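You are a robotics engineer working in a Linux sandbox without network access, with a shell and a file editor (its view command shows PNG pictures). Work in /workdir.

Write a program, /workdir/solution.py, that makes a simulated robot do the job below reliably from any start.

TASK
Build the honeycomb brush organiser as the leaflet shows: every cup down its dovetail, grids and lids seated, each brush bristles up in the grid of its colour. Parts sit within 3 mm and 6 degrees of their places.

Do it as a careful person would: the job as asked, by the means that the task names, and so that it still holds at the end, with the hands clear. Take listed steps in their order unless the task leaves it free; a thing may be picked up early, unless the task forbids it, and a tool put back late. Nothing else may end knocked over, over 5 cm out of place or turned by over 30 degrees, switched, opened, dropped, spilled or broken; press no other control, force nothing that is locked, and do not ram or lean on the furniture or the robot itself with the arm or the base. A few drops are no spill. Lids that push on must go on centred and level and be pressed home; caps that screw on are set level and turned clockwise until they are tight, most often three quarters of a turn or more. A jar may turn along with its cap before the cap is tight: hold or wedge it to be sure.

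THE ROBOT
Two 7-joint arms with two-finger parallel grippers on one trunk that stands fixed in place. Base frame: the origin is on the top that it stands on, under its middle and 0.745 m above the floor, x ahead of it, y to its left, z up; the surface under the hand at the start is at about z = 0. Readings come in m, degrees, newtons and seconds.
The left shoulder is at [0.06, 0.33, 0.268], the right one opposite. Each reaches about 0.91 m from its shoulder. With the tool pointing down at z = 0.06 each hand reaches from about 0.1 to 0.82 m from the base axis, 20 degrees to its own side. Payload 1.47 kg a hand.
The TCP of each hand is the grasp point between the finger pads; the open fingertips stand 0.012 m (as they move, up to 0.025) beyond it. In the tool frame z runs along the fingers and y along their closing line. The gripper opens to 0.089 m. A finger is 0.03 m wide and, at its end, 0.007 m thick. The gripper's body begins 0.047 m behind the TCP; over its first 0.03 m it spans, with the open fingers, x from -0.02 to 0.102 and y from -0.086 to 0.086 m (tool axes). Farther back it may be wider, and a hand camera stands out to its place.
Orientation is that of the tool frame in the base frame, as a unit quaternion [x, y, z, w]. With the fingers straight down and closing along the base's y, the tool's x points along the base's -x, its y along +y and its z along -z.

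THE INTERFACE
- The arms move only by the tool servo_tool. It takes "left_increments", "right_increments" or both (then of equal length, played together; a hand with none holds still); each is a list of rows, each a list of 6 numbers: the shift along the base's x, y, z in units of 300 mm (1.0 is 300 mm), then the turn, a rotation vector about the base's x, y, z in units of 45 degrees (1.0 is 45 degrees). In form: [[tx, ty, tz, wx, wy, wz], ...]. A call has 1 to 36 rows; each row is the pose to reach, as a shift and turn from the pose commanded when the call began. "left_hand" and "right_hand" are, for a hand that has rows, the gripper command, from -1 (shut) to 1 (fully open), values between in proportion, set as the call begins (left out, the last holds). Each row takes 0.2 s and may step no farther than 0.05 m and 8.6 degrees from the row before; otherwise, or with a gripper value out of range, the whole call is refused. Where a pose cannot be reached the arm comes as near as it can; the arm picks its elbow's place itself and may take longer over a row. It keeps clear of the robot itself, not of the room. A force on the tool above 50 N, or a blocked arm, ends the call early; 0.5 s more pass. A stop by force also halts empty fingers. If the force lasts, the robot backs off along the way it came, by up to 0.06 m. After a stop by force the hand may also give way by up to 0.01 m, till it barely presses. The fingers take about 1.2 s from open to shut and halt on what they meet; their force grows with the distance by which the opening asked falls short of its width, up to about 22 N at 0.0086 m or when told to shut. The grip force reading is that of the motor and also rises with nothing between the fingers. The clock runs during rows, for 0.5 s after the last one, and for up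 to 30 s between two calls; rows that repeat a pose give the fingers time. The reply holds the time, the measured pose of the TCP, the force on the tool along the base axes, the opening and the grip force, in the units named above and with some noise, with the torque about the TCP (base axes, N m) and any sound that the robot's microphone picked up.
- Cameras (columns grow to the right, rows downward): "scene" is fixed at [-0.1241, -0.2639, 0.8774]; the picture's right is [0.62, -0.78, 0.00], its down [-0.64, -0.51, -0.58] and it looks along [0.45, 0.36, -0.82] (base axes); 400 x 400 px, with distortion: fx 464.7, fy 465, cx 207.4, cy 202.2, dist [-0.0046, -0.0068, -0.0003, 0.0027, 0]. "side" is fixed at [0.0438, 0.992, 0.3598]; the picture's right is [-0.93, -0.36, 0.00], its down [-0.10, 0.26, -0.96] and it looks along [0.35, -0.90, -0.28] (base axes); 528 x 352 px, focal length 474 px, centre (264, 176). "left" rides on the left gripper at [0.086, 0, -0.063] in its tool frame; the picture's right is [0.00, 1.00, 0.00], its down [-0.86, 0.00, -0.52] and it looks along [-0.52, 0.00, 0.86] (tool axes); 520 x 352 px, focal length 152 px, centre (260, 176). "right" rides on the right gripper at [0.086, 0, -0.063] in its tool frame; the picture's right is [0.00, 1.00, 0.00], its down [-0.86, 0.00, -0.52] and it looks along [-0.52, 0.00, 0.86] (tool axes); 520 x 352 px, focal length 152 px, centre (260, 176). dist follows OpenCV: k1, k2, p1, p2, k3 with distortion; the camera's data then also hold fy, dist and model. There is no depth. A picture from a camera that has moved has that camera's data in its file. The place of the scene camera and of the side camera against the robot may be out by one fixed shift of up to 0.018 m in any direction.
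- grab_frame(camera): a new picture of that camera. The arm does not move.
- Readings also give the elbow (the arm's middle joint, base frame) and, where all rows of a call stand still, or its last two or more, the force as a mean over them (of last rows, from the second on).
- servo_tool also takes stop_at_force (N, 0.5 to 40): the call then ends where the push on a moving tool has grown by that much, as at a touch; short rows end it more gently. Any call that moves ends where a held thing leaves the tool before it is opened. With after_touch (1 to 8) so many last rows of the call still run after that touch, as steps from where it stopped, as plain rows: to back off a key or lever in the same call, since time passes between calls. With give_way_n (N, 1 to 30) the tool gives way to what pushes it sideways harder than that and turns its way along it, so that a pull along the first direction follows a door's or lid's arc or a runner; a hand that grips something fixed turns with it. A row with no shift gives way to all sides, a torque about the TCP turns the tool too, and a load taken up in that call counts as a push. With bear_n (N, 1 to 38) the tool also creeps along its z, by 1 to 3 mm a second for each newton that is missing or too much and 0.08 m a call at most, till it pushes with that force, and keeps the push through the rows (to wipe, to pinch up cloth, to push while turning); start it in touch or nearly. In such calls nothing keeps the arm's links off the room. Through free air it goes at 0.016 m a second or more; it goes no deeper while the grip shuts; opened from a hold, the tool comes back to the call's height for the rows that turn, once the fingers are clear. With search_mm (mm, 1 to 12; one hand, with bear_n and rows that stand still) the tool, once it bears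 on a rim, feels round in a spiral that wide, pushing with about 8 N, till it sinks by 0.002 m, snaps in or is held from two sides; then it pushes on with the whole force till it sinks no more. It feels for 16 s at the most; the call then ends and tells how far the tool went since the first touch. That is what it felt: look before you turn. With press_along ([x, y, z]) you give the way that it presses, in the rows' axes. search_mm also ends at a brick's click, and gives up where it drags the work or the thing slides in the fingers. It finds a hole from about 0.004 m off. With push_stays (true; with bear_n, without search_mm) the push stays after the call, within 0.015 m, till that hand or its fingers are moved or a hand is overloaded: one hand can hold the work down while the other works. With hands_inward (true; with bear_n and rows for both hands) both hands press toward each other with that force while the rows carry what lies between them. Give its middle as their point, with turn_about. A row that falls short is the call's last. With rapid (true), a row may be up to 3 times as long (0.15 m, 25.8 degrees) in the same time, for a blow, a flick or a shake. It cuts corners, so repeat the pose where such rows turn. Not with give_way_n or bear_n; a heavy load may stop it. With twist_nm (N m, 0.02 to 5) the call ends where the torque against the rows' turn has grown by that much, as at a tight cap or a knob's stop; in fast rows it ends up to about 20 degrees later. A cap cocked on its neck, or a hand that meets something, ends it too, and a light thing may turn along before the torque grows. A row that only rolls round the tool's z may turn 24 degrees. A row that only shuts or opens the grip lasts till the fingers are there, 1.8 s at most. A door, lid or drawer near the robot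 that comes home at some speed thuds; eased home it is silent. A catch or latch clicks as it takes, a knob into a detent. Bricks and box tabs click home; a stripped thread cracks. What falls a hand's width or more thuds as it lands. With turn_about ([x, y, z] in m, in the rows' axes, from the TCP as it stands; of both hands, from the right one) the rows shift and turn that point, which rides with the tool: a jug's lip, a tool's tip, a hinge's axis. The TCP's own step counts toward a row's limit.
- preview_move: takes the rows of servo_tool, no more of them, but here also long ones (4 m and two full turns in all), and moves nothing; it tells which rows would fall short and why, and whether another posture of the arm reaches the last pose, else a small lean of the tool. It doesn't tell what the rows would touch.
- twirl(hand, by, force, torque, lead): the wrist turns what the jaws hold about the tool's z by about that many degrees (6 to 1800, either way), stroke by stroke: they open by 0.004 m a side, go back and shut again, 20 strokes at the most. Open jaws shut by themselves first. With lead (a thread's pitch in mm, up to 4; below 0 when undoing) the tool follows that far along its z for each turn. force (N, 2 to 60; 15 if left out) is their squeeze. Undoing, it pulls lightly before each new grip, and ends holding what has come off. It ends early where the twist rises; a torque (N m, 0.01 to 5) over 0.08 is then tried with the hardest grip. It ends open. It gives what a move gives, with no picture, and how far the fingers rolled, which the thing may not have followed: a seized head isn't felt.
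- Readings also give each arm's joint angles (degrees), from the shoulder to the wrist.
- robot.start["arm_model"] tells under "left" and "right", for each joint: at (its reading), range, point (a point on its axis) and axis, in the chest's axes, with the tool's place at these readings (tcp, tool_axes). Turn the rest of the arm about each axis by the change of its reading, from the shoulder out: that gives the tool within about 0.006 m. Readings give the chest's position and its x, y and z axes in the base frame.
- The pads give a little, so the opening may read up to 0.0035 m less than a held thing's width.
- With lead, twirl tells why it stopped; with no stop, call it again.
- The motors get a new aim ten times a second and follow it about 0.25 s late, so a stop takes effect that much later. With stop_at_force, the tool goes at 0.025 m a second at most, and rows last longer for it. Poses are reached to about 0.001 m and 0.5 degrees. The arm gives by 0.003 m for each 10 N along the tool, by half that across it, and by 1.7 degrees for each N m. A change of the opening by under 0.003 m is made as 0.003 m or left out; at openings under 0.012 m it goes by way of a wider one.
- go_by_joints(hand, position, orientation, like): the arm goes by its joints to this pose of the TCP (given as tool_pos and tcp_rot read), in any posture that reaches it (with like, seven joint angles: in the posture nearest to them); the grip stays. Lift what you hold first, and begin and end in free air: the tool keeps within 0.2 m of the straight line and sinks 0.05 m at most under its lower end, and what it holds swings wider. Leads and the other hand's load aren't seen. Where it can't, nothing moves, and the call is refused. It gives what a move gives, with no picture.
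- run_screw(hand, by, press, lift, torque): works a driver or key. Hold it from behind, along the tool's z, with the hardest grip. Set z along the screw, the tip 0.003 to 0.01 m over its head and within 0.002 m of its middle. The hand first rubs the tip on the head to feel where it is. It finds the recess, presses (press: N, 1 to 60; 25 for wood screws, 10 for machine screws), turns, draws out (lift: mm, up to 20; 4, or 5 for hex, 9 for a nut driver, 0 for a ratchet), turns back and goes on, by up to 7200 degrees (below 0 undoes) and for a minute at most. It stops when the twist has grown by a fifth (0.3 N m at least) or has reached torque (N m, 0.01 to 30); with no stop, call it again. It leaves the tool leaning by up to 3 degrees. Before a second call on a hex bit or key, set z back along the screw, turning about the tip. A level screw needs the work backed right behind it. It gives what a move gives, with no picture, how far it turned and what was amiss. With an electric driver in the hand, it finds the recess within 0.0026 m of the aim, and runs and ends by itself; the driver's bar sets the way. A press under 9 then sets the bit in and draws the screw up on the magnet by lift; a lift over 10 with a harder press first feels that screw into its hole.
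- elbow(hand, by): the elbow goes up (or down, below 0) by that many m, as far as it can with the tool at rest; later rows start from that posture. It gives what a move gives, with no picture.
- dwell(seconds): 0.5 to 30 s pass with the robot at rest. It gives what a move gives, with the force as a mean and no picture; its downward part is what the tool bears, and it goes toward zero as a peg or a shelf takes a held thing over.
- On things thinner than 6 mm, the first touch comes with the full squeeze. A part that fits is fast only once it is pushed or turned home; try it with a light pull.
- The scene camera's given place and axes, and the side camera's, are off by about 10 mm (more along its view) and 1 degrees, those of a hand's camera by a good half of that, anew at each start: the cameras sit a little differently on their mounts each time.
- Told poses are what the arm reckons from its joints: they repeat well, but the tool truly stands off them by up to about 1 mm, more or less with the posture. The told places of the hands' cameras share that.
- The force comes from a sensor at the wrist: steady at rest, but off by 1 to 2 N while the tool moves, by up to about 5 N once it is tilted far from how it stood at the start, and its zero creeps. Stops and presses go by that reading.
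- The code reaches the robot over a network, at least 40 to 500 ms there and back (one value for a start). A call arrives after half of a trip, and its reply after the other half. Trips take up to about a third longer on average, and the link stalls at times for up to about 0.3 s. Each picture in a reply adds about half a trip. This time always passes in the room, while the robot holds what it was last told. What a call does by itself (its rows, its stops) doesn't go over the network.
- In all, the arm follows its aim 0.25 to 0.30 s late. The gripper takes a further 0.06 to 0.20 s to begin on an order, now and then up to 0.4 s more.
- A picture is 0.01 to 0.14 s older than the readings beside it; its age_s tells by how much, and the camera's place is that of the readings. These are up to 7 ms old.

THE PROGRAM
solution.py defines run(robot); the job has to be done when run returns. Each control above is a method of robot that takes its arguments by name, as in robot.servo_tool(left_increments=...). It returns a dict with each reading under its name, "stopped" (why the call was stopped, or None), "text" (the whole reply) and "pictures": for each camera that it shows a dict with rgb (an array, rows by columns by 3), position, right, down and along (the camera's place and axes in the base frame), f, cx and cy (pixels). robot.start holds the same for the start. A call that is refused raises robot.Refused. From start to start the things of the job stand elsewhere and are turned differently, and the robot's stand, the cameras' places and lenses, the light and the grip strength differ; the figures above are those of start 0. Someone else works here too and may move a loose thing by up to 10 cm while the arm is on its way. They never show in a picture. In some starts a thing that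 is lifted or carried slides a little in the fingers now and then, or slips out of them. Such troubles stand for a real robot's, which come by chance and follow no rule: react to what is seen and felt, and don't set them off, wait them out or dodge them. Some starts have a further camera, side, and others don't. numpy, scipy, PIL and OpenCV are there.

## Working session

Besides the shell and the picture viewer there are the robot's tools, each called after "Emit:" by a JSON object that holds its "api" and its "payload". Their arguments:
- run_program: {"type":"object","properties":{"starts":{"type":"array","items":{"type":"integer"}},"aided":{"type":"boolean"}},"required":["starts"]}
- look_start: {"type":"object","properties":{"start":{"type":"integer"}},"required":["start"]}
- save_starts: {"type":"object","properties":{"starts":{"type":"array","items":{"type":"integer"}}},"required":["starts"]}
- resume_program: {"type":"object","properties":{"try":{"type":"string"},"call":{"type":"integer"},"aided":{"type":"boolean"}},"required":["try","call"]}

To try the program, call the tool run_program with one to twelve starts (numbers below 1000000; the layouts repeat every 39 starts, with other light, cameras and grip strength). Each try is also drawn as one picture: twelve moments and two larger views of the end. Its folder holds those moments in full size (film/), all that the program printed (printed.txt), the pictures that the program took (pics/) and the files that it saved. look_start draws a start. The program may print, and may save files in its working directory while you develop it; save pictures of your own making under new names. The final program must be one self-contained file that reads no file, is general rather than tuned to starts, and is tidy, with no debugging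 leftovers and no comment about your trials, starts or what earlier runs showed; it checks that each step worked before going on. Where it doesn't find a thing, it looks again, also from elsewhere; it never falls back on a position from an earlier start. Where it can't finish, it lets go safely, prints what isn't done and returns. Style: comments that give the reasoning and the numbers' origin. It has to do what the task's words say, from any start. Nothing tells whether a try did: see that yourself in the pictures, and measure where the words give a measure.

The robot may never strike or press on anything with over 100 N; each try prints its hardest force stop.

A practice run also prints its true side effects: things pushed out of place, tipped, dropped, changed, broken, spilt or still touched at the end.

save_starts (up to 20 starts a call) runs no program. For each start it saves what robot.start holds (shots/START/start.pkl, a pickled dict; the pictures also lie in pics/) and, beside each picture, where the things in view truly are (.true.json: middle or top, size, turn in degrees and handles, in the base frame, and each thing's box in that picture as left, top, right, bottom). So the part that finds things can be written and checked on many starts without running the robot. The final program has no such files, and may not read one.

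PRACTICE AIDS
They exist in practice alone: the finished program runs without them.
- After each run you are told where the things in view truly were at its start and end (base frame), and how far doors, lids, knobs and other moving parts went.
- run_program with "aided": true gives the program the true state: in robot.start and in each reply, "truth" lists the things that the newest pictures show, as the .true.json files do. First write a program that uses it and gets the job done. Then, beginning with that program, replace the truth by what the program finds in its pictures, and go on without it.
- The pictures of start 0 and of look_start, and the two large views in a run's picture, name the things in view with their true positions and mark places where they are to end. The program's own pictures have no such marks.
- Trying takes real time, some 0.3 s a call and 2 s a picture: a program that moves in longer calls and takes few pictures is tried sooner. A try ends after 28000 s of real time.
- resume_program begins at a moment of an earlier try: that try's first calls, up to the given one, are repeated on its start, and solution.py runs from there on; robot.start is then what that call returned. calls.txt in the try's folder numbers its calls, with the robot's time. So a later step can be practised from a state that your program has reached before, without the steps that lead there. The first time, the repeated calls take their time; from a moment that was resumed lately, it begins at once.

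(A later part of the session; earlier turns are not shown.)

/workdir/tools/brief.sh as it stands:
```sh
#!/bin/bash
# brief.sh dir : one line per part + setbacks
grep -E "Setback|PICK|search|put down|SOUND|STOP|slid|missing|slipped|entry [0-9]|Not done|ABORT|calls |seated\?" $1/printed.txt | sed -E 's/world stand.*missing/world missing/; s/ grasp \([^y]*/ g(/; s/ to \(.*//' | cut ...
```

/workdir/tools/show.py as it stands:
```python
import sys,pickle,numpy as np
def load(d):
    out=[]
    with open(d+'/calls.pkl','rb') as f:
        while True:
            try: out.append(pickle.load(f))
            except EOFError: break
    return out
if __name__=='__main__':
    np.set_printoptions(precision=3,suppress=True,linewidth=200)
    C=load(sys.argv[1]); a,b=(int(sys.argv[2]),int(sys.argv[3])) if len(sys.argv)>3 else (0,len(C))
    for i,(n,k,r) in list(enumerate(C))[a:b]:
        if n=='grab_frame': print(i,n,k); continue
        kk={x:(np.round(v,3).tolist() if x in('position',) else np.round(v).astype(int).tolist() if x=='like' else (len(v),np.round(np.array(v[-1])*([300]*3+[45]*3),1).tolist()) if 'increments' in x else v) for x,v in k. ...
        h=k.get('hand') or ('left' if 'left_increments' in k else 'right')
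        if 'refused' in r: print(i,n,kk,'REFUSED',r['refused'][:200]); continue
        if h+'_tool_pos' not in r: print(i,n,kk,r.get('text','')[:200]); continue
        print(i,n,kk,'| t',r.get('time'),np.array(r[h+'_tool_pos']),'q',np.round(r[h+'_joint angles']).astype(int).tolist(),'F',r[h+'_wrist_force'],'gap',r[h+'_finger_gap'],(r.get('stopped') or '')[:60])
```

```bash
cd /workdir && cat src/d_arm.py src/g_planner.py
```

```text
# ----------------------------------------------------------------------------
# The arms.
# ----------------------------------------------------------------------------
class Setback(Exception):
    """A step did not work; the job looks again and tries anew."""


class Unreachable(Setback):
    """The arm cannot get there in the posture chosen."""


def hand_pose(place, camera_side, pitch=0.0):
    """The tool pointing down, its camera toward the heading camera_side; pitch lifts the camera's side."""
    return pose(place, rotation((0, 0, camera_side)) @ rotation((180, 0, 0)) @ rotation((0, pitch, 0)))


def between(a, b, share):
    return pose(a[:3, 3] + (b[:3, 3] - a[:3, 3]) * share,
                rotation(rotvec_of(b[:3, :3] @ a[:3, :3].T) * share) @ a[:3, :3])


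class Arm:
    def __init__(self, robot, name):
        self.robot, self.name = robot, name
        model = robot.start["arm_model"][name]
        chest = pose(robot.start["chest position"], np.array(robot.start["chest axes"]).T)
        self.zero, self.limits = np.array(model["at"]), np.array(model["range"])
        self.points = apply(chest, model["point"])
        self.axes = np.array([unit(chest[:3, :3] @ axis) for axis in model["axis"]])
        self.home = chest @ pose(model["tcp"], Rotation.from_matrix(np.array(model["tool_axes"]).T).as_matrix())
        self.shoulder = self.points[0]
        self.camera_error = np.eye(4)
        self.held = self.grasp = None
        self.take(robot.start)
        self.aim = self.tool

    def take(self, reply):
        self.tool = pose(reply[self.name + "_tool_pos"], Rotation.from_quat(reply[self.name + "_tcp_rot"]).as_matrix())
        self.joints = np.array(reply[self.name + "_joint angles"], float)
        self.gap = reply[self.name + "_finger_gap"]
        self.force = np.array(reply[self.name + "_wrist_force"])
        return reply["stopped"]

    # Kinematics, used to choose postures and to foresee where the links pass.
    def forward(self, joints):
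        """The tool's pose, and a point on each joint's axis with that axis."""
        turn, offset, points, axes = np.eye(3), np.zeros(3), [], []
        for point, axis, angle in zip(self.points, self.axes, joints - self.zero):
            points.append(turn @ point + offset)
            axes.append(turn @ axis)
            turn = turn @ rotation(axis * angle)
            offset = points[-1] - turn @ point
        return pose(offset, turn) @ self.home, np.array(points), np.array(axes)

    def links(self, joints):
        """The tool's pose, and points along the middle of foot and upper arm, and of forearm and wrist."""
        tool, points, axes = self.forward(joints)
        forearm = points[4] + axes[4] * (axes[4] @ (points[3] - points[4]))
        return (tool, np.vstack([np.linspace(self.shoulder * (1, 1, 0), self.shoulder, 8), np.linspace(*points[1:3], 8)]),
                np.vstack([points[3], np.linspace(forearm, points[4], 8), tool[:3, 3] - np.outer((0.2, 0.25), tool[:3, 2])]))

    def solve(self, goal, joints):
        """Joint angles near the given ones that reach goal, with the third (the elbow's swing) kept."""
        joints, free = np.array(joints, float), [0, 1, 3, 4, 5, 6]
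        for _ in range(25):
            tool, points, axes = self.forward(joints)
            turn = cv2.Rodrigues(goal[:3, :3] @ tool[:3, :3].T)[0].ravel()
            error = np.concatenate([goal[:3, 3] - tool[:3, 3], 0.2 * turn])     # a radian counts as 0.2 m
            if np.linalg.norm(error) < 3e-4:
                return joints
            jacobian = np.vstack([np.cross(axes, tool[:3, 3] - points).T, 0.2 * axes.T])[:, free]
            step = np.degrees(jacobian.T @ np.linalg.solve(jacobian @ jacobian.T + 1e-5 * np.eye(6), error))
            joints[free] += step * min(1, 30 / np.abs(step).max())
        return None

    def allows(self, joints):
        return (joints is not None and np.all(joints > self.limits[:, 0] + 4) and np.all(joints < self.limits[:, 1] - 4)
                and joints[3] > 35)     # the elbow well short of straight

    @property
    def turned_over(self):
        return self.joints[5] < 0

    def postures(self, goal, over=False):
        """Postures that reach goal, elbow up first, then swung aside. With the wrist turned over,
        the arm reaches closest to its own foot."""
        wrist = goal[:3, 3] - 0.247 * goal[:3, 2] - self.shoulder
        if np.linalg.norm(wrist) > 0.72:
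            return
        sense, out = np.sign(self.axes[0, 2]), bearing(wrist)
        roll = -sense * (bearing(turn_onto(goal[:3, 2], -UP) @ goal[:3, 0]) - out)
        for swing in (45, -45, 20, -20) if over else (0, 25, -25, 55, -55):
            joints = self.solve(goal, [sense * out, -20, swing, 130, 180 * over, 70 - 140 * over, roll + 180 * over])
            if joints is not None and self.allows(wrap(joints)) and wrap(joints[5]) * (1 - 2 * over) > 12:
                yield wrap(joints)

    # Motion.
    def rows(self, poses):
        return [[*((p[:3, 3] - self.aim[:3, 3]) / 0.3), *(rotvec_of(p[:3, :3] @ self.aim[:3, :3].T) / 45)]
                for p in poses]

    def servo(self, poses, **options):
        try:
            stopped = self.take(self.robot.servo_tool(**{self.name + "_increments": self.rows(poses)}, **options))
        except self.robot.Refused as refusal:
            raise Setback("the %s hand's move was refused: %s" % (self.name, refusal))
        # After a stop, or short of its aim, the robot counts the next rows from about where the tool is.
        distance, angle = gap_between(self.tool, poses[-1])
        self.aim = self.tool if stopped or distance > 0.002 or angle > 1.5 else poses[-1]
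        return stopped

    def line(self, goal, speed):
        distance, angle = gap_between(self.aim, goal)
        count = int(np.clip(np.ceil(max(distance / (0.2 * speed), angle / 7)), 1, 35))
        return [between(self.aim, goal, k / count) for k in range(1, count + 1)]

    def glide(self, goal, speed=0.15):
        """Go straight through free air and come to rest."""
        for _ in range(3):
            if self.servo(self.line(goal, speed) + [goal]):
                raise Setback("the %s hand was stopped on its way" % self.name)
            if self.aim is goal:
                return
        raise Unreachable("the %s hand falls short of its goal" % self.name)

    def settle(self, goal):
        """Go to a goal close by, and make good what the tool rests off it."""
        for _ in range(2):
            if gap_between(self.tool, goal)[0] > 0.0004:
                self.aim = self.tool
                self.glide(goal, 0.03)

    def probe(self, goal, force, speed=0.025, **options):
        """Go straight until the push has grown by force. Gives the distance left to go."""
        start = self.aim
        if self.servo(self.line(goal, speed), stop_at_force=force, **options) and not options:
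            # After a touch the next rows count from the line, as far along as the tool got.
            way = goal[:3, 3] - start[:3, 3]
            self.aim = between(start, goal, (self.tool[:3, 3] - start[:3, 3]) @ way / (way @ way))
        return gap_between(self.tool, goal)[0]

    def can_follow(self, poses):
        return "would fall short" not in self.robot.preview_move(**{self.name + "_increments": self.rows(poses)})["text"]

    def swing(self, goal, joints, splits=2):
        """Go by the joints into a chosen posture; if the robot finds no way, in two halves."""
        try:
            reply = self.robot.go_by_joints(hand=self.name, position=goal[:3, 3].tolist(), like=joints.tolist(),
                                            orientation=Rotation.from_matrix(goal[:3, :3]).as_quat().tolist())
        except self.robot.Refused as refusal:
            if not splits:
                raise Unreachable("the %s arm cannot swing there: %s" % (self.name, refusal))
            halfway = (self.joints + joints) / 2
            self.swing(self.forward(halfway)[0], halfway, splits - 1)
            return self.swing(goal, joints, splits - 1)
        stopped = self.take(reply)
        self.aim = self.tool if stopped or gap_between(self.tool, goal)[0] > 0.003 else goal
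        if stopped:
            raise Setback("the %s arm was stopped in its swing" % self.name)

    def set_gap(self, width):
        self.servo([self.aim], **{self.name + "_hand": float(np.clip(2 * width / FULL_OPENING - 1, -1, 1))})

    def look(self):
        # The tool rests up to 1 mm off its aim. Counting the next rows from where it is cancels that.
        self.aim = self.tool
        return View(self.robot.grab_frame(camera=self.name)["pictures"][self.name], self)


# ----------------------------------------------------------------------------
# Ways to hold a part.
# ----------------------------------------------------------------------------
RELEASE = 0.006     # the jaws open by this much to let go


class Grasp:
    """The tool's pose in a part's frame, and the width that the jaws hold.

    spare is the room on each side as they come down, stand_off the way back along the fingers
    until they are clear of the part, and cost how much less the grasp is liked than the best.
    A grasp across corners lets the part turn: it will do to set a part up, but not to fit it.
    """

    def __init__(self, tool, width, spare, stand_off, cost, firm=True):
        self.tool, self.width, self.stand_off, self.cost, self.firm = tool, width, stand_off, cost, firm
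        self.opening = width + 2 * spare


def fingertips_at(place, side, pitch, width, across=0.0, beyond=0.0):
    """The tool with the middle of its fingertips at place, then shifted along its own x and z."""
    return hand_pose(place, side, pitch) @ shift(across, 0, beyond - fingertip(width))


def cup_grasps(kind):
    """From outside at the rim. The slanting ones, and those across corners, are for a cup that has fallen."""
    pitches = (0, 15, -15, 30, -30, 45, -45, 60, -60, 120, -120, 135, -135)
    for side, pitch, depth in itertools.product(range(0, 360, 30), pitches, (0.022, 0.011)):
        corners = side % 60 == 0
        if abs(pitch) < 30 and corners or abs(pitch) > 30 and depth < 0.02:
            continue
        width = 2 * FLAT / (np.cos(np.pi / 6) if corners else 1)
        height = CUP_HEIGHT[kind] - depth if abs(pitch) < 90 else depth
        tool = fingertips_at(UP * height, side, pitch, width, beyond=0.012 * abs(heading(pitch)[1]))
        # With the camera on the rail's side, one picture shows both the rail and its slot.
        cost = abs(pitch) / 90 + 2 * corners + 0.3 * (depth < 0.02) + 0.3 * (heading(side)[0] < 0.5)
        yield Grasp(tool, width, 0.007, depth + 0.014 + 0.03 * abs(heading(pitch)[1]), cost, not corners)


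def cover_grasps(kind):
    """By the knob, the pads 2 mm above the plate; one that lies on its back, by the plate's edges."""
    for side in range(0, 360, 30):
        width = 2 * KNOB_RADIUS[kind]
        for pitch in (0, 15, -15):
            height = LID_TOP + 0.002 + 0.015 * abs(heading(pitch)[1])
            yield Grasp(fingertips_at(UP * height, side, pitch, width), width, 0.008, 0.03, abs(pitch) / 30)
        width = 2 * FLAT / (np.cos(np.pi / 6) if side % 60 == 0 else 1)
        for pitch in (75, -75, 90, -90, 105, -105, 120, -120):
            yield Grasp(fingertips_at(UP * 0.008, side, pitch, width, beyond=0.006), width, 0.008, 0.045, 2)


def brush_grasps(kind):
    """By the ferrule, with a corner of the slanting pads: they pass under the bristles, and
    the camera, level with the grip, sees the whole handle and the hole that it is to enter."""
    width = FERRULE_WIDTH
    # Pitch, the corner's height, how far it reaches past the axis (less for a brush that lies), and cost.
    ways = (-35, 0.118, 0.008, 0), (-45, 0.122, 0.008, 0.3), (-60, 0.125, 0.004, 1.5)
    for side, (pitch, height, past, cost) in itertools.product(range(0, 360, 15), ways):
        yield Grasp(fingertips_at(UP * height - heading(side) * past, side, pitch, width, across=0.015), width, 0.007, 0.04, cost)


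def box_distance(points, boxes):
    outside = np.maximum(np.maximum(boxes[:, 0] - points[:, None], points[:, None] - boxes[:, 1]), 0)
    return np.sqrt((outside * outside).sum(axis=2).min(initial=1))


def clears_part(grasp, kind):
    """Whether the hand, opened a little, is clear of the very part that it is to hold."""
    return box_distance(apply(inverse(grasp.tool), SHAPES[kind].skin), hand_boxes(grasp.width + RELEASE)) > 0.0005


GRASPS = {kind: [grasp for grasp in make(kind) if clears_part(grasp, kind)]
          for kinds, make in ((CUPS, cup_grasps), (COVERS, cover_grasps), (BRUSHES, brush_grasps)) for kind in kinds}


# ----------------------------------------------------------------------------
# Planning: which arm, which grasp, which posture and which way.
# ----------------------------------------------------------------------------
LINK_RADIUS = 0.055
MAST = np.linspace((0, 0, 0), (0, 0, 0.6), 16)      # the scene camera's, between the shoulders
MAST_BRACKET = prism_shape(rectangle(-0.1, 0.105, -0.045, 0.045), 0, 0.125)


def lowest(tool, gap, load=()):
    """The height of the lowest point of the hand and of its load (points in the tool frame)."""
    boxes = hand_boxes(gap)
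    own = (boxes.mean(axis=1) @ tool[2, :3] - (boxes[:, 1] - boxes[:, 0]) / 2 @ np.abs(tool[2, :3])).min()
    return tool[2, 3] + (np.reshape(load, (-1, 3)) @ tool[2, :3]).min(initial=own)


def load_of(thing, grasp):
    return apply(inverse(grasp.tool), thing.shape.skin[::3]) if thing else np.zeros((0, 3))


def lean_of(tool):
    return 180 - tilt_of(tool)


def detours(arm, goal, joints):
    """Postures that may serve as stops between the arm's present one and joints."""
    for (tool, near), rise in itertools.product(((arm.tool, arm.joints), (goal, joints)), (0.05, 0.11)):
        yield arm.solve(lifted(tool, rise), near)
    for share in (0, 0.25, 0.5, 0.75, 1):
        posture = arm.joints + (joints - arm.joints) * share
        for lean, turn in itertools.product((0, -12, -30), (0, 25, -25, 50, -50)):
            yield posture + (turn, lean, 0, 0, 0, 0, 0)
        for lean, bend in ((-10, 115), (-25, 135), (-35, 120)):     # drawn in, the tool pointing down
            yield np.array([posture[0], lean, 0, bend, 0, 180 - lean - bend, posture[6]])


class Space:
    """The room that some things leave free."""

    def __init__(self, things):
        clouds = [apply(thing.pose, thing.shape.skin) for thing in things]
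        self.cloud = np.vstack([MAST_BRACKET.skin, *clouds]).astype(np.float32)
        self.parts = np.vstack([np.zeros((1, 3)), *(c for c, thing in zip(clouds, things) if thing.kind != "leaflet")])
        self.tree = spatial.cKDTree(self.cloud, balanced_tree=False)

    def round_hand(self, tool, gap, most):
        boxes, points = np.float32(hand_boxes(gap)), apply(np.float32(inverse(tool)), self.cloud)
        near = (points > boxes.min(axis=(0, 1)) - most) & (points < boxes.max(axis=(0, 1)) + most)
        return min(most, box_distance(points[near.all(axis=1)], boxes))

    def round_points(self, points, most):
        return self.tree.query(points, distance_upper_bound=most)[0].min(initial=most)

    def top(self, point, radius):
        """The height of what stands within radius of a plumb line through point."""
        return self.parts[np.hypot(*(self.parts - point).T[:2]) < radius, 2].max(initial=0)


class Station:
    """An arm at a place of work: the tool's pose and the joints there."""

    def __init__(self, arm, tool, joints, cost):
        self.arm, self.tool, self.joints, self.cost = arm, tool, joints, cost


class Planner:
    def __init__(self, world, arms):
        self.world, self.arms = world, arms
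        self.refused = []       # stations that the robot turned down
        self.rests = {}
        for arm in arms:
            # At rest an arm points out to its own side, so that its elbow does not lean over the work.
            outward = 72 * np.sign(arm.shoulder[1])
            tool = hand_pose(arm.shoulder * (1, 1, 0) + heading(outward) * 0.47 + UP * 0.3, outward)
            self.rests[arm] = Station(arm, tool, next(arm.postures(tool)), 0)
        self.rest_links = {arm: np.vstack(arm.links(rest.joints)[1:]) for arm, rest in self.rests.items()}

    @property
    def ceiling(self):
        """How high a thing may stand that has not been seen."""
        return BOARD_TOP + (BRUSH_LENGTH if any(map(self.world.missing, BRUSHES)) else CUP_HEIGHT["tall"] + 0.005)

    def other(self, arm):
        return self.arms[1 - self.arms.index(arm)]

    def space(self, *but):
        return Space([thing for thing in self.world.things if thing not in but])

    def body_slack(self, arm, joints, gap, space):
        """By how much a posture is clear of the robot itself, of the room and of the things."""
        tool, upper, fore = arm.links(joints)
        back, boxes, other = inverse(tool), hand_boxes(gap), self.rest_links[self.other(arm)]
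        links = np.vstack([upper[8:], fore])
        x, _, z = np.vstack([links, apply(tool, [(0, 0, -0.15), (0, 0, -0.03), (0.06, 0, -0.07)])]).T + LINK_RADIUS
        return min(box_distance(apply(back, upper), boxes) - 0.068,     # what the robot allows to its own links
                   box_distance(apply(back, other), boxes) - 0.15,      # and to the other arm's
                   box_distance(apply(back, MAST), boxes) - 0.06,
                   spatial.distance.cdist(links, other).min() - 0.19,
                   spatial.distance.cdist(links, MAST).min() - 0.06 - LINK_RADIUS,
                   space.round_points(links, 0.1) - 0.02 - LINK_RADIUS,
                   links[:, 2].min() - 0.03 - LINK_RADIUS,
                   # The wall behind the table is at x = 0.73; from z = 0.5 up, a lamp stands out to x = 0.575.
                   (0.7 - x).min(), np.maximum(0.56 - x, 0.485 - z).min())

    def above(self, tool, gap, space, load=()):
        """The tool raised until hand and load are 25 mm above all that stands near."""
        top = max(self.ceiling, space.top(tool[:3, 3], 0.16))
        return lifted(tool, max(0, top + 0.025 - lowest(tool, gap, load)))

    def reach(self, arm, poses, gap, space, over=False):
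        """A station at the first of the poses, from which the arm reaches the others too."""
        for joints in arm.postures(poses[0], over):
            if any(bad.arm is arm and np.abs(bad.joints - joints).max() < 8 for bad in self.refused):
                continue
            chain = (arm.solve(goal, joints) for goal in poses)
            if all(arm.allows(link) and link[3] > 42 and self.body_slack(arm, link, gap, space) > 0 for link in chain):
                return Station(arm, poses[0], joints, abs(joints[2]) / 80 + max(0, joints[3] - 165) / 15)
        return None

    def station(self, arm, thing, place, grasp, gap, space, over=False):
        """How an arm can take a thing at place, or let go of it there, with its jaws at gap; or None."""
        tool = place @ grasp.tool
        backed = tool @ shift(z=-grasp.stand_off)
        if lowest(tool, grasp.width) < np.clip(apply(place, thing.shape.skin)[:, 2].min(), 0, BOARD_TOP):
            return None
        room = 0.007
        for step in [tool, between(tool, backed, 0.5), backed, lifted(tool, 0.02), lifted(tool, 0.05), lifted(backed, 0.04)]:
            room = space.round_hand(step, gap, room)
            if room < (0.0004 if arm.held else 0.0012):     # the grip, once measured, is the surer
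                return None
        highest = self.above(tool, gap, space, load_of(thing, grasp))
        found = self.reach(arm, [tool, backed, highest, self.above(lifted(backed, 0.04), gap, space)], gap, space, over)
        if found:
            found.cost += (0.007 - room) / 0.006
        return found

    def transfer(self, things, targets, busy, firm=True):
        """The best way to bring one of the things to one of the targets, as (thing, grasp, station to take
        it, target's index, station to leave it); or None. busy is the arm that is not at rest.

        targets are (pose, cost). If the arm holds the thing already, only the second half is planned.
        The robot does not turn a loaded wrist over, so both stations have it the same way round.
        """
        options = []
        for thing in things:
            held = busy.held is thing
            for grasp, arm in itertools.product([busy.grasp] if held else GRASPS[thing.kind], [busy] if held else self.arms):
                start = thing.pose @ grasp.tool
                usable = (held or lean_of(start) < 66) and (grasp.firm or not firm)
                for k, (target, cost) in enumerate(targets if usable else ()):
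                    end = target @ grasp.tool
                    if lean_of(end) < 66:
                        # The wrist's roll and the distance stand in for the time that the way takes.
                        rolls = [wrap(bearing(tool[:3, 0]) - bearing(tool[:3, 3] - arm.shoulder)) for tool in (start, end)]
                        cost += (grasp.cost + (lean_of(start) + lean_of(end)) / 120 + 0.7 * (arm is not busy)
                                 + abs(rolls[0] - rolls[1]) / 600 + max(np.abs(rolls)) / 900
                                 + max(0.5, np.linalg.norm(start[:2, 3] - arm.shoulder[:2])))
                        options += [(cost + 2.4 * over, arm, thing, grasp, k, over)
                                    for over in ([arm.turned_over] if held else (False, True))]
        spaces, stations, found = {}, {}, []

        def station(arm, thing, place, grasp, gap, over):
            key = arm, over, round(gap, 4), np.round((place @ grasp.tool) + 0.0, 4).tobytes()
            if key not in stations:
                space = spaces[thing] = spaces.get(thing) or self.space(thing)
                stations[key] = self.station(arm, thing, place, grasp, gap, space, over)
            return stations[key]

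        for cost, arm, thing, grasp, k, over in sorted(options, key=lambda option: option[0]):
            # Stations only add to the cost, so those that come later can gain little.
            if found and cost > min(found, key=lambda way: way[0])[0] - 0.15 - 0.02 * len(found):
                break
            end = station(arm, thing, targets[k][0], grasp, grasp.width + RELEASE, over)
            start = end and (end if busy.held is thing else station(arm, thing, thing.pose, grasp, grasp.opening, over))
            if start:
                found.append((cost + start.cost + end.cost, thing, grasp, start, k, end))
        return min(found, key=lambda way: way[0])[1:] if found else None

    def viewpoint(self, arm, point, height, back, sides, pitch):
        """The quickest easy station with the camera at height, and back from point toward one of the sides."""
        space, found = self.space(arm.held), []
        for side in sides:
            tool = hand_pose((0, 0, 0), side, pitch)
            tool[:3, 3] = point * np.array([1, 1, 0]) + heading(side) * back + UP * height - tool[:3, :3] @ MOUNT[:3, 3]
            found.append(self.reach(arm, [self.above(tool, arm.gap, space, load_of(arm.held, arm.grasp))], arm.gap, space))
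        found = [at for at in found if at and at.cost < 0.8]
        return min(found, key=lambda at: 3 * at.cost + np.abs(at.joints - arm.joints).max() / 90, default=None)

    def route(self, arm, goal, joints):
        """Postures on the way to goal, such that even swings from one to the next keep clear; or None."""
        space, load = self.space(arm.held), load_of(arm.held, arm.grasp)

        def slack(posture):
            tool = arm.forward(posture)[0]
            return min(self.body_slack(arm, posture, arm.gap, space), lowest(tool, arm.gap, load) - self.ceiling - 0.01,
                       min(space.round_hand(tool, arm.gap, 0.02), space.round_points(apply(tool, load), 0.02)) - 0.02)

        def is_clear(a, b):
            count = int(np.abs((b - a) * (1, 1, 1, 1, 0.6, 0.6, 0.3)).max() / 3) + 2    # steps of about 25 mm
            return all(slack(a + (b - a) * ((k * 0.618) % 1)) > needed for k in range(1, count + 1))

        def legs(a, b):
            """The robot makes a swing as asked only if the tool neither strays far nor sinks on it, nor
            tips a load. It does not find a posture again in which the wrist is straight."""
            tools = np.array([arm.forward(posture)[0] for posture in np.linspace(a, b, 9)])
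            places, leans = tools[:, :3, 3], [lean_of(tool) for tool in tools]
            strays = np.linalg.norm(places - np.linspace(places[0], places[-1], 9), axis=1).max()
            tips = arm.held and max(leans) > max(leans[0], leans[-1]) + 5
            if strays < 0.15 and places[:, 2].min() > places[[0, -1], 2].min() - 0.035 and not tips:
                return [b]
            middle = max((a + (b - a) * share for share in (0.5, 0.4, 0.6, 0.3, 0.7)), key=lambda stop: min(abs(stop[5]), 9))
            return legs(a, middle) + legs(middle, b)

        needed = min(0, slack(arm.joints), slack(joints)) - 0.004
        if is_clear(arm.joints, joints):
            return legs(arm.joints, joints)
        stops = [stop for stop in detours(arm, goal, joints) if arm.allows(stop) and abs(stop[5]) > 9 and slack(stop) > needed]
        stops = np.array([arm.joints, joints, *stops])
        # Take the shortest chain of stops, and strike out its first swing that is not clear, until all are.
        lengths = spatial.distance.cdist(stops, stops, "chebyshev") + spatial.distance.cdist(stops, stops) / 2 + 30
        cleared = {}
        while len(cleared) < 600:
            toward = csgraph.dijkstra(lengths, indices=1, return_predecessors=True)[1]
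            if toward[0] < 0:
                break
            way, here = [], 0
            while here != 1:
                swing = here, toward[here]
                if swing not in cleared:
                    cleared[swing] = is_clear(*stops[list(swing)])
                if not cleared[swing]:
                    lengths[swing] = lengths[swing[::-1]] = 0
                    break
                way, here = way + legs(*stops[list(swing)]), swing[1]
            else:
                return way
        return None

    def order(self, slots):
        """Put in order slots that may be filled in any: last the easiest to reach with all others filled."""
        filled, order = {slot: Thing(slot.kind, slot.pose) for slot in slots}, []

        def effort(slot):
            thing, best = filled[slot], np.inf
            space = Space(self.world.built() + self.world.of_kind("leaflet") + [t for t in filled.values() if t is not thing])
            targets = slot.targets()[:1 + (slot.kind in CUPS)]
            for over, (place, cost), arm, grasp in itertools.product((False, True), targets, self.arms, GRASPS[slot.kind]):
                cost += grasp.cost + 0.7 * (arm.name == "right") + 1.2 * over
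                if cost < best - 0.3 and grasp.firm and lean_of(place @ grasp.tool) < 50:
                    station = self.station(arm, thing, place, grasp, grasp.width + RELEASE, space, over)
                    best = min(best, cost + station.cost if station else np.inf)
            return best

        while len(filled) > 1:
            order.insert(0, min(filled, key=effort))
            del filled[order[0]]
        return [*filled, *order]
```

```bash
cd /workdir && awk '$1>=305 && $1<=340' runs/020_start9/printed.txt | cut -c1-230; cat tools/lib.py tools/dry.py
```

```text
305 lower 5 d(-0.2 -0.8 1.6|0.2 -0.0 -0.2) [-0.3 -0.4  0.7]
306 lower 12 d(0.0 -0.6 1.5|0.1 0.1 -0.1) [-0.2  0.5  0.6]
310 stand 0.73 348 d(-0.2 -0.2 0.0|0.0 0.0 -0.1)
310 seated? low 0.61 47 d(-0.4 -0.4 0.2|-0.4 0.0 -0.1)
310 rail after [0, -2, -2, -1, -1, -2]
310 PICK low (0.241 0.583 0.008 y-169 t1) left grasp (0.000 0.000 0.048 y-30 t0) cost 0.0 0.0 0.0  to (0.362 0.288 0.000 y135 t0)
310 travel left (0.241 0.583 0.150 y78 t179) [-54, -25, 0, 154, 0, 51, 107] 2
320 sight low 0.61 71 like 1.00 d(0.5 0.4 -0.6|0.4 -0.7 0.8)
320 rail [21, -16, -9, -8, -5, -10]
322 sight low 0.64 77 like 1.00 d(-0.3 -0.1 0.7|-0.1 -0.1 0.2)
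322 rail [25, -19, -9, -7, -7, -13]
324 down d(0.9 0.6 -0.2|-0.1 -0.2 0.0) [ 0.  -0.2 -0.1]
326 grip 0.0511 [ 0.1 -0.3  0.2]
328 put down low (0.362 0.288 0.000 y135 t0)
328 travel left (0.362 0.287 0.178 y-179 t180) [8, -30, 0, 153, 0, 57, 113] 1
330   free 0.66 > 0.70 87 d(0.5 0.7 -1.6|0.2 -0.0 0.3)
330 held low d(-0.1 0.5 -1.0|0.2 -0.2 0.3) TRUE(0.8 0.1 -0.3 t1/0.4)
339 sight low 0.68 69 like 1.00 d(-0.4 0.0 -1.2|0.3 0.0 0.4)
339 rail [28, -21, -10, -7, -9, -15]
339 PICK low (0.362 0.289 0.001 y135 t0) left grasp (0.000 0.000 0.048 y-30 t0) cost 0.0 0.0 0.0  to (0.362 0.288 0.000 y135 t0)
339 travel left (0.362 0.288 0.150 y144 t180) [8, -27, 0, 156, 0, 51, 113] 1
import sys,glob,pickle,json,numpy as np,os
sys.path.insert(0,'/workdir/tools')
np.set_printoptions(precision=3,suppress=True,linewidth=200)
from show import load
for _f in sorted(glob.glob('/workdir/src/*.py')):
    exec(compile(open(_f).read(),_f,'exec'),globals())
class Fake:
    class Refused(Exception): pass
    def __init__(s,start): s.start=start
def replay(d):
    C=load(d); rb=Fake(C[0][2]); A={n:Arm(rb,n) for n in('left','right')}; V=[]
    for i,(n,k,r) in enumerate(C):
        if 'left_tool_pos' in r:
            for a in A.values(): a.take(r)
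        for c,p in (r.get('pictures') or {}).items():
            if c in A: v=View(p,A[c]); v.n=i; V.append(v)
    return C,A,V
def ray(v,px):
    c=v.camera; return c[:3,3],c[:3,:3]@np.array([*((np.array(px)-v.centre)/v.focal),1])
def tri(obs):
    M=np.zeros((3,3));b=np.zeros(3)
    for o,d in obs:
        d=d/np.linalg.norm(d);P=np.eye(3)-np.outer(d,d);M+=P;b+=P@o
    return np.linalg.solve(M,b)
def montage(ims,out,nc=3,s=1):
    ims=[cv2.resize(np.ascontiguousarray(i),None,fx=s,fy=s,interpolation=cv2.INTER_CUBIC) if s!=1 else i for i in ims]
    H=max(i.shape[0] for i in ims);W=max(i.shape[1] for i in ims)
    ims=[cv2.copyMakeBorder(i,0,H-i.shape[0],0,W-i.shape[1],0) for i in ims]
    nc=min(nc,len(ims))
    while len(ims)%nc: ims.append(ims[0]*0)
    cv2.imwrite(out,np.vstack([np.hstack(ims[k:k+nc]) for k in range(0,len(ims),nc)])[...,::-1])
def truth(start):
    return start['truth']
def draw(v,items,s=2,others=()):
    im=cv2.resize(v.rgb,None,fx=s,fy=s,interpolation=cv2.INTER_CUBIC)
    for k,(shape,T) in enumerate(items):
        m=v.visible_edges(shape,T,[o for o in items if o[1] is not T]+list(others))
        px=(v.pixels(apply(inverse(v.camera)@T,m[:,:3]))+.5)*s-.5
        for p in px: cv2.circle(im,(int(p[0]*16),int(p[1]*16)),12,((255,0,0),(0,200,255),(255,255,0),(0,255,0))[k%4],-1,cv2.LINE_AA,4)
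    return im
def survey(s,d=None,verbose=False):
    C,A,V=replay(d or f'runs/006_start{s}')
    S=np.array([t for t in C[0][2]['truth'] if 'stand' in t['name']][0]['centre'])*[1,1,0]
    stand=None
    for a in A.values():
        sg=[]
        for v in V:
            if v.arm is a and np.linalg.norm((v.camera[:3,3]-S)[:2])<.2:
                f=find_stand([v],S,.02)
                if f: sg.append((v,f.pose))
        first=stand is None
        if first: stand=upright(np.mean([p[:3,3] for _,p in sg],0)*[1,1,0],yaw_of(sg[0][1]))
        f=calibrate(a,sg,stand,10 if first else .7)
        if verbose: print(s,a.name,len(sg),'sup %.2f'%f.support,(f.pose[:3,3]-S)*1000,a.camera_error[:3,3]*1000,rotvec_of(a.camera_error))
        if first: stand=f.pose
    return C,A,V,stand
NAMES={'tall':'tall','medium':'medium','low':'low','lid':'lid','black brush grid':'black grid','purple brush grid':'purple grid','black eye':'black brush','purple cheek':'purple brush','stand':'stand'}
def kind_of(t): return [v for k,v in NAMES.items() if k in t['name']][0]
def compare(W,tr,verbose=True):
    bad=0
    for t in tr:
        k=kind_of(t); c=[th for th in W.of_kind(k)]
        if not c: print('   MISSING',k); bad+=1; continue
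        def cen(th): return apply(th.pose,(.003 if k in CUPS else 0,0,th.shape.middle[2]))
        th=min(c,key=lambda th:np.linalg.norm(cen(th)-t['centre'])); e=(cen(th)-t['centre'])*1000
        per={'lid':60,'stand':60}.get(k,120 if 'grid' in k else 360)
        dy=wrap(bearing(th.pose[:3,0])-t['yaw']-(180 if k in CUPS else 0),per) if k not in BRUSHES else 0
        flag=np.linalg.norm(e)>2.5 or abs(dy)>4 or abs(tilt_of(th.pose)-t['tilt'])>3
        bad+=flag
        if flag or verbose: print('  ','!!' if flag else '  ',k,e.round(1),'yaw %.0f tilt %.0f/%d'%(dy,tilt_of(th.pose),t['tilt']),th.rail_votes.round(0) if k in CUPS else '')
    return bad
def resurvey(d,upto=None):
    """calibrated views of a job's run"""
    C,A,V=replay(d); S=np.array([t for t in C[0][2]['truth'] if 'stand' in t['name']][0]['centre'])*[1,1,0] if 'truth' in C[0][2] else None
    import re
    for l in open(d+'/printed.txt'):
        m=re.search(r'calibrated (\w+) .*\((.*) y(.*) t0\) d\((.*)\|(.*)\)',l)
        if m:
            A[m[1]].camera_error=nudge([*map(float,m[4].split()),*map(float,m[5].split())])
            if m[1]=='left': stand=like_turn(upright([*map(float,m[2].split())],float(m[3])),spin(z=-90))
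    t=0
    for i,(n,k,r) in enumerate(C):
        t=r.get('time',t)
        for v in V:
            if v.n==i: v.t=t
    return C,A,[v for v in V if v.n>0],stand
from lib import *
import time
def world_from_truth(s):
    T={}
    for f in glob.glob(f'shots/{s}/pics/*.true.json'):
        for t in json.load(open(f))['things']: T[(t['name'],tuple(t['centre']))]=t
    W=World()
    for t in T.values():
        k=kind_of(t); c=np.array(t['centre'])
        if k=='stand': W.stand=W.add(k,like_turn(upright(c*[1,1,0],t['yaw']),spin(z=-90))); continue
        P=upright(c,t['yaw']+(180 if k in CUPS else 0))@shift(-.003 if k in CUPS else 0,0,-SHAPES[k].middle[2])
        if t['tilt']>40: P[2,3]=0
        W.add(k,P)
    W.place_rack(); W.missing=lambda k:0
    xs=[apply(t.pose,t.shape.skin)[:,0].max() for t in W.things]
    W.add('leaflet',pose((max(.5,max(xs)+.005),.22,0),rotation((0,30,0))))
    return W
def dry(s,W=None,verbose=True):
    st=pickle.load(open(f'shots/{s}/start.pkl','rb')); J=Job(Fake(st)); 
    J.world=W=W or world_from_truth(s); P=J.planner; P.world=W
    for a in J.arms: a.joints=P.rests[a].joints; a.tool=P.rests[a].tool
    busy=J.arms[0]; steps=leaflet_steps(W.stand); t0=time.process_time(); out=[]; travel=0
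    def go(a,goal,near):
        nonlocal travel
        q=a.solve(goal,near); r=a.allows(q) and P.route(a,goal,q)
        if not r: out.append('NOROUTE(%s %s->%s)'%(a.allows(q),a.joints.round().tolist(),None if q is None else q.round().tolist())); globals()['LAST']=(P,a,goal,q,a.joints.copy(),a.tool.copy(),a.held,a.grasp); os.environ.get('STOP') and 1/0
        else:
            travel+=sum(np.abs(x-y).max() for x,y in zip([a.joints]+r,r))
            if len(r)>1: out.append('[%d]'%len(r))
        a.joints,a.tool=q,goal
    for sl in (sl for st in steps for sl in P.order(st)):
        parts=W.loose(sl.kind)
        if not parts:
            parts=[W.add(sl.kind,upright((.35,.75,0) if sl.kind in CUPS else (.22,-.08,.008) if sl.kind in COVERS else (.3,-.3,.008),17*s))]
        way=P.transfer(parts,sl.targets(),busy)
        if not way:
            out.append('NOPLAN '+sl.kind); th=parts[0]; th.pose=sl.pose; sl.seat(th); continue
        th,g,a,k,b=way; arm=a.arm
        if arm is not busy: go(busy,P.rests[busy].tool,P.rests[busy].joints); busy=arm
        arm.gap=g.opening
        go(arm,P.above(lifted(a.tool@shift(z=-g.stand_off),.04),g.opening,P.space()),a.joints)
        arm.held,arm.grasp=th,g; arm.gap=g.width
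        arm.tool=P.above(a.tool,g.width,P.space(th),load_of(th,g)); arm.joints=arm.solve(arm.tool,a.joints)
        go(arm,P.above(b.tool,g.width,P.space(th),load_of(th,g)),b.joints)
        arm.held=None; th.pose=sl.pose; sl.seat(th)
        arm.tool=P.above(b.tool@shift(z=-g.stand_off),g.width,P.space()); arm.joints=arm.solve(arm.tool,b.joints)
        out.append('%s%s:%.1f/%.1f/%.1f%s%s'%(sl.kind[:2],arm.name[0].upper(),g.cost,a.cost,b.cost,'F'*int(abs(a.joints[4])>100),'f'*int(abs(b.joints[4])>100))+('^' if k and sl.kind in CUPS else ''))
    print(s,'cpu %.0f travel %.0fs'%(time.process_time()-t0,travel/45),' '.join(out),flush=True)
if __name__=='__main__':
    for s in map(int,sys.argv[1:]): dry(s)
```

```bash
cd /workdir && cat src/f_world.py; tools/brief.sh runs/020_start11 110 | grep -v "seated?\|brush slide" | head -50
```

```text
# ----------------------------------------------------------------------------
# What is where.
# ----------------------------------------------------------------------------
DEBUG = False #DEV
def log(*a): print("%.0f" % getattr(globals().get("DEV"), "t", 0), *a) #DEV
def diff(a, b): return "d(%.1f %.1f %.1f|%.1f %.1f %.1f)" % (*((b[:3, 3] - a[:3, 3]) * 1000), *rotvec_of(b[:3, :3] @ a[:3, :3].T)) #DEV
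def truly(thing): return DEV.truly(thing) if hasattr(globals().get("DEV"), "f") else "" #DEV
def show(a): return "(%.3f %.3f %.3f y%.0f t%.0f)" % (*a[:3, 3], yaw_of(a), tilt_of(a)) #DEV
KIT = {"black brush": 3, "purple brush": 3, "tall": 2, "low": 2, "medium": 2, "purple grid": 1, "black grid": 1, "lid": 4}
TABLE = (0.08, -0.46), (0.6, 0.82)      # the part of the table that the hands can work on


class Thing:
    def __init__(self, kind, place, shape=None):
        self.kind, self.pose, self.shape = kind, place, shape or SHAPES[kind]
        self.rail_votes = np.zeros(6)
        self.slot = None    # once it is built in

    @property
    def middle(self):
        return apply(self.pose, self.shape.middle)

    def fills(self, points):
        """Which points lie in the room that it takes up."""
        x, y, z = apply(inverse(self.pose), points).T
        if self.kind == "leaflet":
            return (x > -0.005) & (np.abs(y) < 0.22)
        radius = 0.012 if self.kind in BRUSHES else 0.032
        return (np.hypot(x, y) < radius) & (z > -0.003) & (z < 2 * self.shape.middle[2] + 0.002)

    @property
    def skin(self):
        return apply(self.pose, self.shape.skin)

    def weigh_rail(self, views, others):
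        """Add what the views say about the rail, and turn the cup's x axis to the likeliest side."""
        self.rail_votes += sum(rail_votes(self.kind, self.pose, view, others) for view in views)
        side = self.rail_votes.argmax()
        self.pose, self.rail_votes = self.pose @ spin(z=60 * side), np.roll(self.rail_votes, -side)


class World:
    def __init__(self):
        self.things = []
        self.stand = self.rack = None
        self.bare = np.zeros((0, 3))    # points of the table that neither a board nor the cloth covers

    def add(self, kind, place, shape=None):
        self.things.append(Thing(kind, place, shape))
        return self.things[-1]

    def of_kind(self, *kinds):
        return [thing for thing in self.things if thing.kind in kinds]

    def loose(self, *kinds):
        return [thing for thing in self.of_kind(*(kinds or KIT)) if not thing.slot]

    def built(self):
        return [thing for thing in self.things if thing.slot]

    def bodies(self, *but):
        return [(thing.shape, thing.pose) for thing in self.things if thing not in but]

    def missing(self, kind):
        return KIT[kind] - len(self.of_kind(kind))

    def is_taken(self, points):
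        return np.any([thing.fills(points) for thing in self.things if thing.kind != "rack"], axis=0)

    def seek(self, views, may_lie, low=TABLE[0], high=TABLE[1]):
        """Look in the views for all parts that are missing: first standing, then, for the kinds in may_lie, fallen."""
        known, fits = list(self.things), {kind: [] for kind in KIT}
        # A weak fit is taken only once no fallen part explains the pictures better.
        for (fallen, enough), kind in itertools.product(((False, 0.55), (True, 0.42)), KIT):
            guess = brush_guesses if kind in BRUSHES else guesses
            if self.missing(kind) and (kind in may_lie or not fallen):
                fits[kind] += [best_fit(kind, place, views, self.bodies())
                               for place in guess(kind, fallen, views, low, high, self.is_taken, 3 + 2 * self.missing(kind))]
            if DEBUG: print(kind,fallen,' | '.join('%.2f %.2f %d'%(f.support,f.likeness,f.seen) for f in fits[kind])) #DEV
            for fit in sorted(fits[kind], key=lambda fit: -fit.support * np.sqrt(fit.likeness)):
                middle = apply(fit.pose, SHAPES[kind].middle)
                if (self.missing(kind) and fit.support > enough - 0.08 * (kind in BRUSHES) and fit.likeness > 0.45
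                        and fit.seen > 25 and not self.is_taken(middle[None])[0]):
                    self.add(kind, fit.pose)
            self.place_rack()
        # Now that it is known what hides what, fit them once more.
        for thing in self.of_kind(*KIT):
            if thing not in known:
                near, others = nearest(views, thing.middle, 6), self.bodies(thing)
                thing.pose = refine(fitting_shape(thing.kind), thing.pose, near, others, spans=NARROW).pose
                if thing.kind in CUPS:
                    thing.weigh_rail(near, others)

    def review(self, views):
        """Settle the loose parts that the views show, and forget those that they should show but do not."""
        for thing in self.loose():
            near = nearest(views, thing.middle, 4, 0.33)
            fit = refine(fitting_shape(thing.kind), thing.pose, near, self.bodies(thing), spans=NARROW)
            if fit.seen > 40 and fit.support < 0.35:
                self.things.remove(thing)

    def track_stand(self, views, search_round=False):
        """Follow the stand and all that is built on it. Tells whether the views bear it out."""
        built, before = self.built(), self.stand.pose
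        shape, others = Compound([(thing.shape, inverse(before) @ thing.pose) for thing in built]), self.bodies(*built)
        if search_round:
            fit = find_moved(shape, before, views, others)
        else:
            fit = refine(shape, before, views, others, (2, 2, 0.01, 0.01, 0.01, 2), WIDE)
        log("stand", fit and "%.2f %d" % (fit.support, fit.seen), fit and diff(before, fit.pose)) #DEV
        if fit and fit.seen < 40:       # too little of it shows to tell
            return True
        if not fit or fit.support < 0.35:
            return False
        place = like_turn(fit.pose, before) if len(built) == 1 else fit.pose
        for thing in built:
            thing.pose = place @ inverse(before) @ thing.pose
        return True

    def note_bare_table(self, views):
        places = lattice((*TABLE[0], 0), (*TABLE[1], 0), 0.01)
        self.bare = places[colour_share(views, places[:, None], "white") > 0.7]

    def free_spots(self, *but):
        """Spots of bare table, 40 mm all round and in easy reach, those with the most room for the hand first."""
        counts = spatial.cKDTree(self.bare).query_ball_point(self.bare, 0.04, return_length=True)
        x, y, _ = self.bare.T
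        spots = self.bare[(counts >= 0.9 * np.pi * 4 ** 2) & (np.abs(x - 0.33) < 0.15) & (np.hypot(x - 0.06, np.abs(y) - 0.33) > 0.25)]
        cloud = np.vstack([thing.skin for thing in self.things if thing not in but])
        room = spatial.cKDTree(cloud[:, :2]).query(spots[:, :2])[0]
        scores = (room > 0.055) * (np.minimum(room, 0.09) + 0.15 - 0.15 * np.linalg.norm(spots - self.stand.pose[:3, 3], axis=1))
        return spots[peaks(scores, spots, 0.06, 6)]

    def place_rack(self):
        """The rack is a block that stands 20 mm out round the brushes' feet."""
        feet = [thing.pose[:2, 3] for thing in self.of_kind(*BRUSHES) if thing.slot is None and tilt_of(thing.pose) < 10]
        if len(feet) >= 5:
            middle, size, yaw = cv2.minAreaRect(np.float32(feet))
            x, y = np.array(size) / 2 + 0.021
            self.rack = self.rack or self.add("rack", None, SHAPES["lid"])
            self.rack.pose = upright((*middle, 0), yaw)
            self.rack.shape = prism_shape(rectangle(-x, x, -y, y), 0, RACK_TOP, 0.005)
62 world missing ['purple grid']
134 world missing []
147 PICK tall (0.416 0.447 0.008 y170 t0) left g(y150 t0) cost 0.3 0.0 0.0 
187 PICK tall (0.240 0.313 0.024 y164 t89) left g(y120 t30) cost 2.6 0.3 0.0 
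210 put down tall (0.393 0.380 0.000 y180 t0)
231 PICK tall (0.394 0.381 -0.000 y-179 t0) left g(y-30 t0) cost 0.0 0.0 0.6 
Setback: the tall is not between the fingers.
253 world missing []
260 PICK tall (0.392 0.380 0.092 y172 t179) left g(y-60 t120) cost 3.3 0.0 0.0 
279 put down tall (0.424 0.411 0.026 y105 t90)
332 world missing []
Setback: no grasp fits a tall.
368 world missing []
Setback: no grasp fits a tall.
405 world missing []
Setback: no grasp fits a tall.
443 world missing []
Setback: no grasp fits a tall.
481 world missing []
Setback: no grasp fits a tall.
519 world missing []
Setback: no grasp fits a tall.
534 PICK medium (0.371 0.538 0.008 y5 t0) left g(y30 t0) cost 0.0 0.0 1.1 
573 PICK medium (0.429 0.624 0.006 y156 t11) left g(y-30 t0) cost 0.0 0.0 0.8 
602 PICK low (0.307 0.627 0.007 y11 t1) left g(y30 t0) cost 0.0 0.0 1.7 
Setback: the low does not go down into its place.
Setback: the low does not go down into its place.
Setback: the low does not go down into its place.
Setback: the low does not go down into its place.
671 put down low (0.448 0.132 0.000 y-45 t0)
683 PICK low (0.451 0.134 0.001 y-44 t0) left g(y30 t0) cost 0.0 0.0 1.7 
713 PICK low (0.217 0.630 0.007 y-98 t2) left g(y-30 t0) cost 0.3 0.0 1.0 
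742 PICK lid (0.250 -0.104 0.008 y30 t1) left g(y-90 t0) cost 0.0 0.0 1.0 
775 PICK lid (0.250 0.055 0.007 y90 t1) left g(y-90 t0) cost 0.0 0.0 0.7 
807 PICK lid (0.250 -0.024 0.008 y30 t1) left g(y-90 t0) cost 0.0 0.0 0.5 
838 PICK black grid (0.386 0.051 0.008 y30 t0) left g(y-30 t0) cost 0.0 0.3 0.3 
868 PICK lid (0.312 -0.084 0.009 y30 t1) left g(y180 t15) cost 0.5 0.0 0.3 
899 PICK black brush (0.365 -0.016 0.007 y2 t1) left g(y180 t35) cost 0.0 0.0 0.2 
933 PICK black brush (0.366 -0.105 0.009 y-1 t0) left g(y-120 t35) cost 0.0 0.0 0.0 
970 PICK black brush (0.409 -0.061 0.009 y0 t0) left g(y180 t35) cost 0.0 0.6 0.2 
1052 world missing []
Setback: no grasp fits a tall.
1090 world missing []
Setback: no grasp fits a tall.
1128 world missing []
Setback: no grasp fits a tall.
1165 world missing []
Setback: no grasp fits a tall.
Not done: these parts are not in their places: tall, purple grid, purple brush, purple brush, purple brush.
DEV ABORT
```

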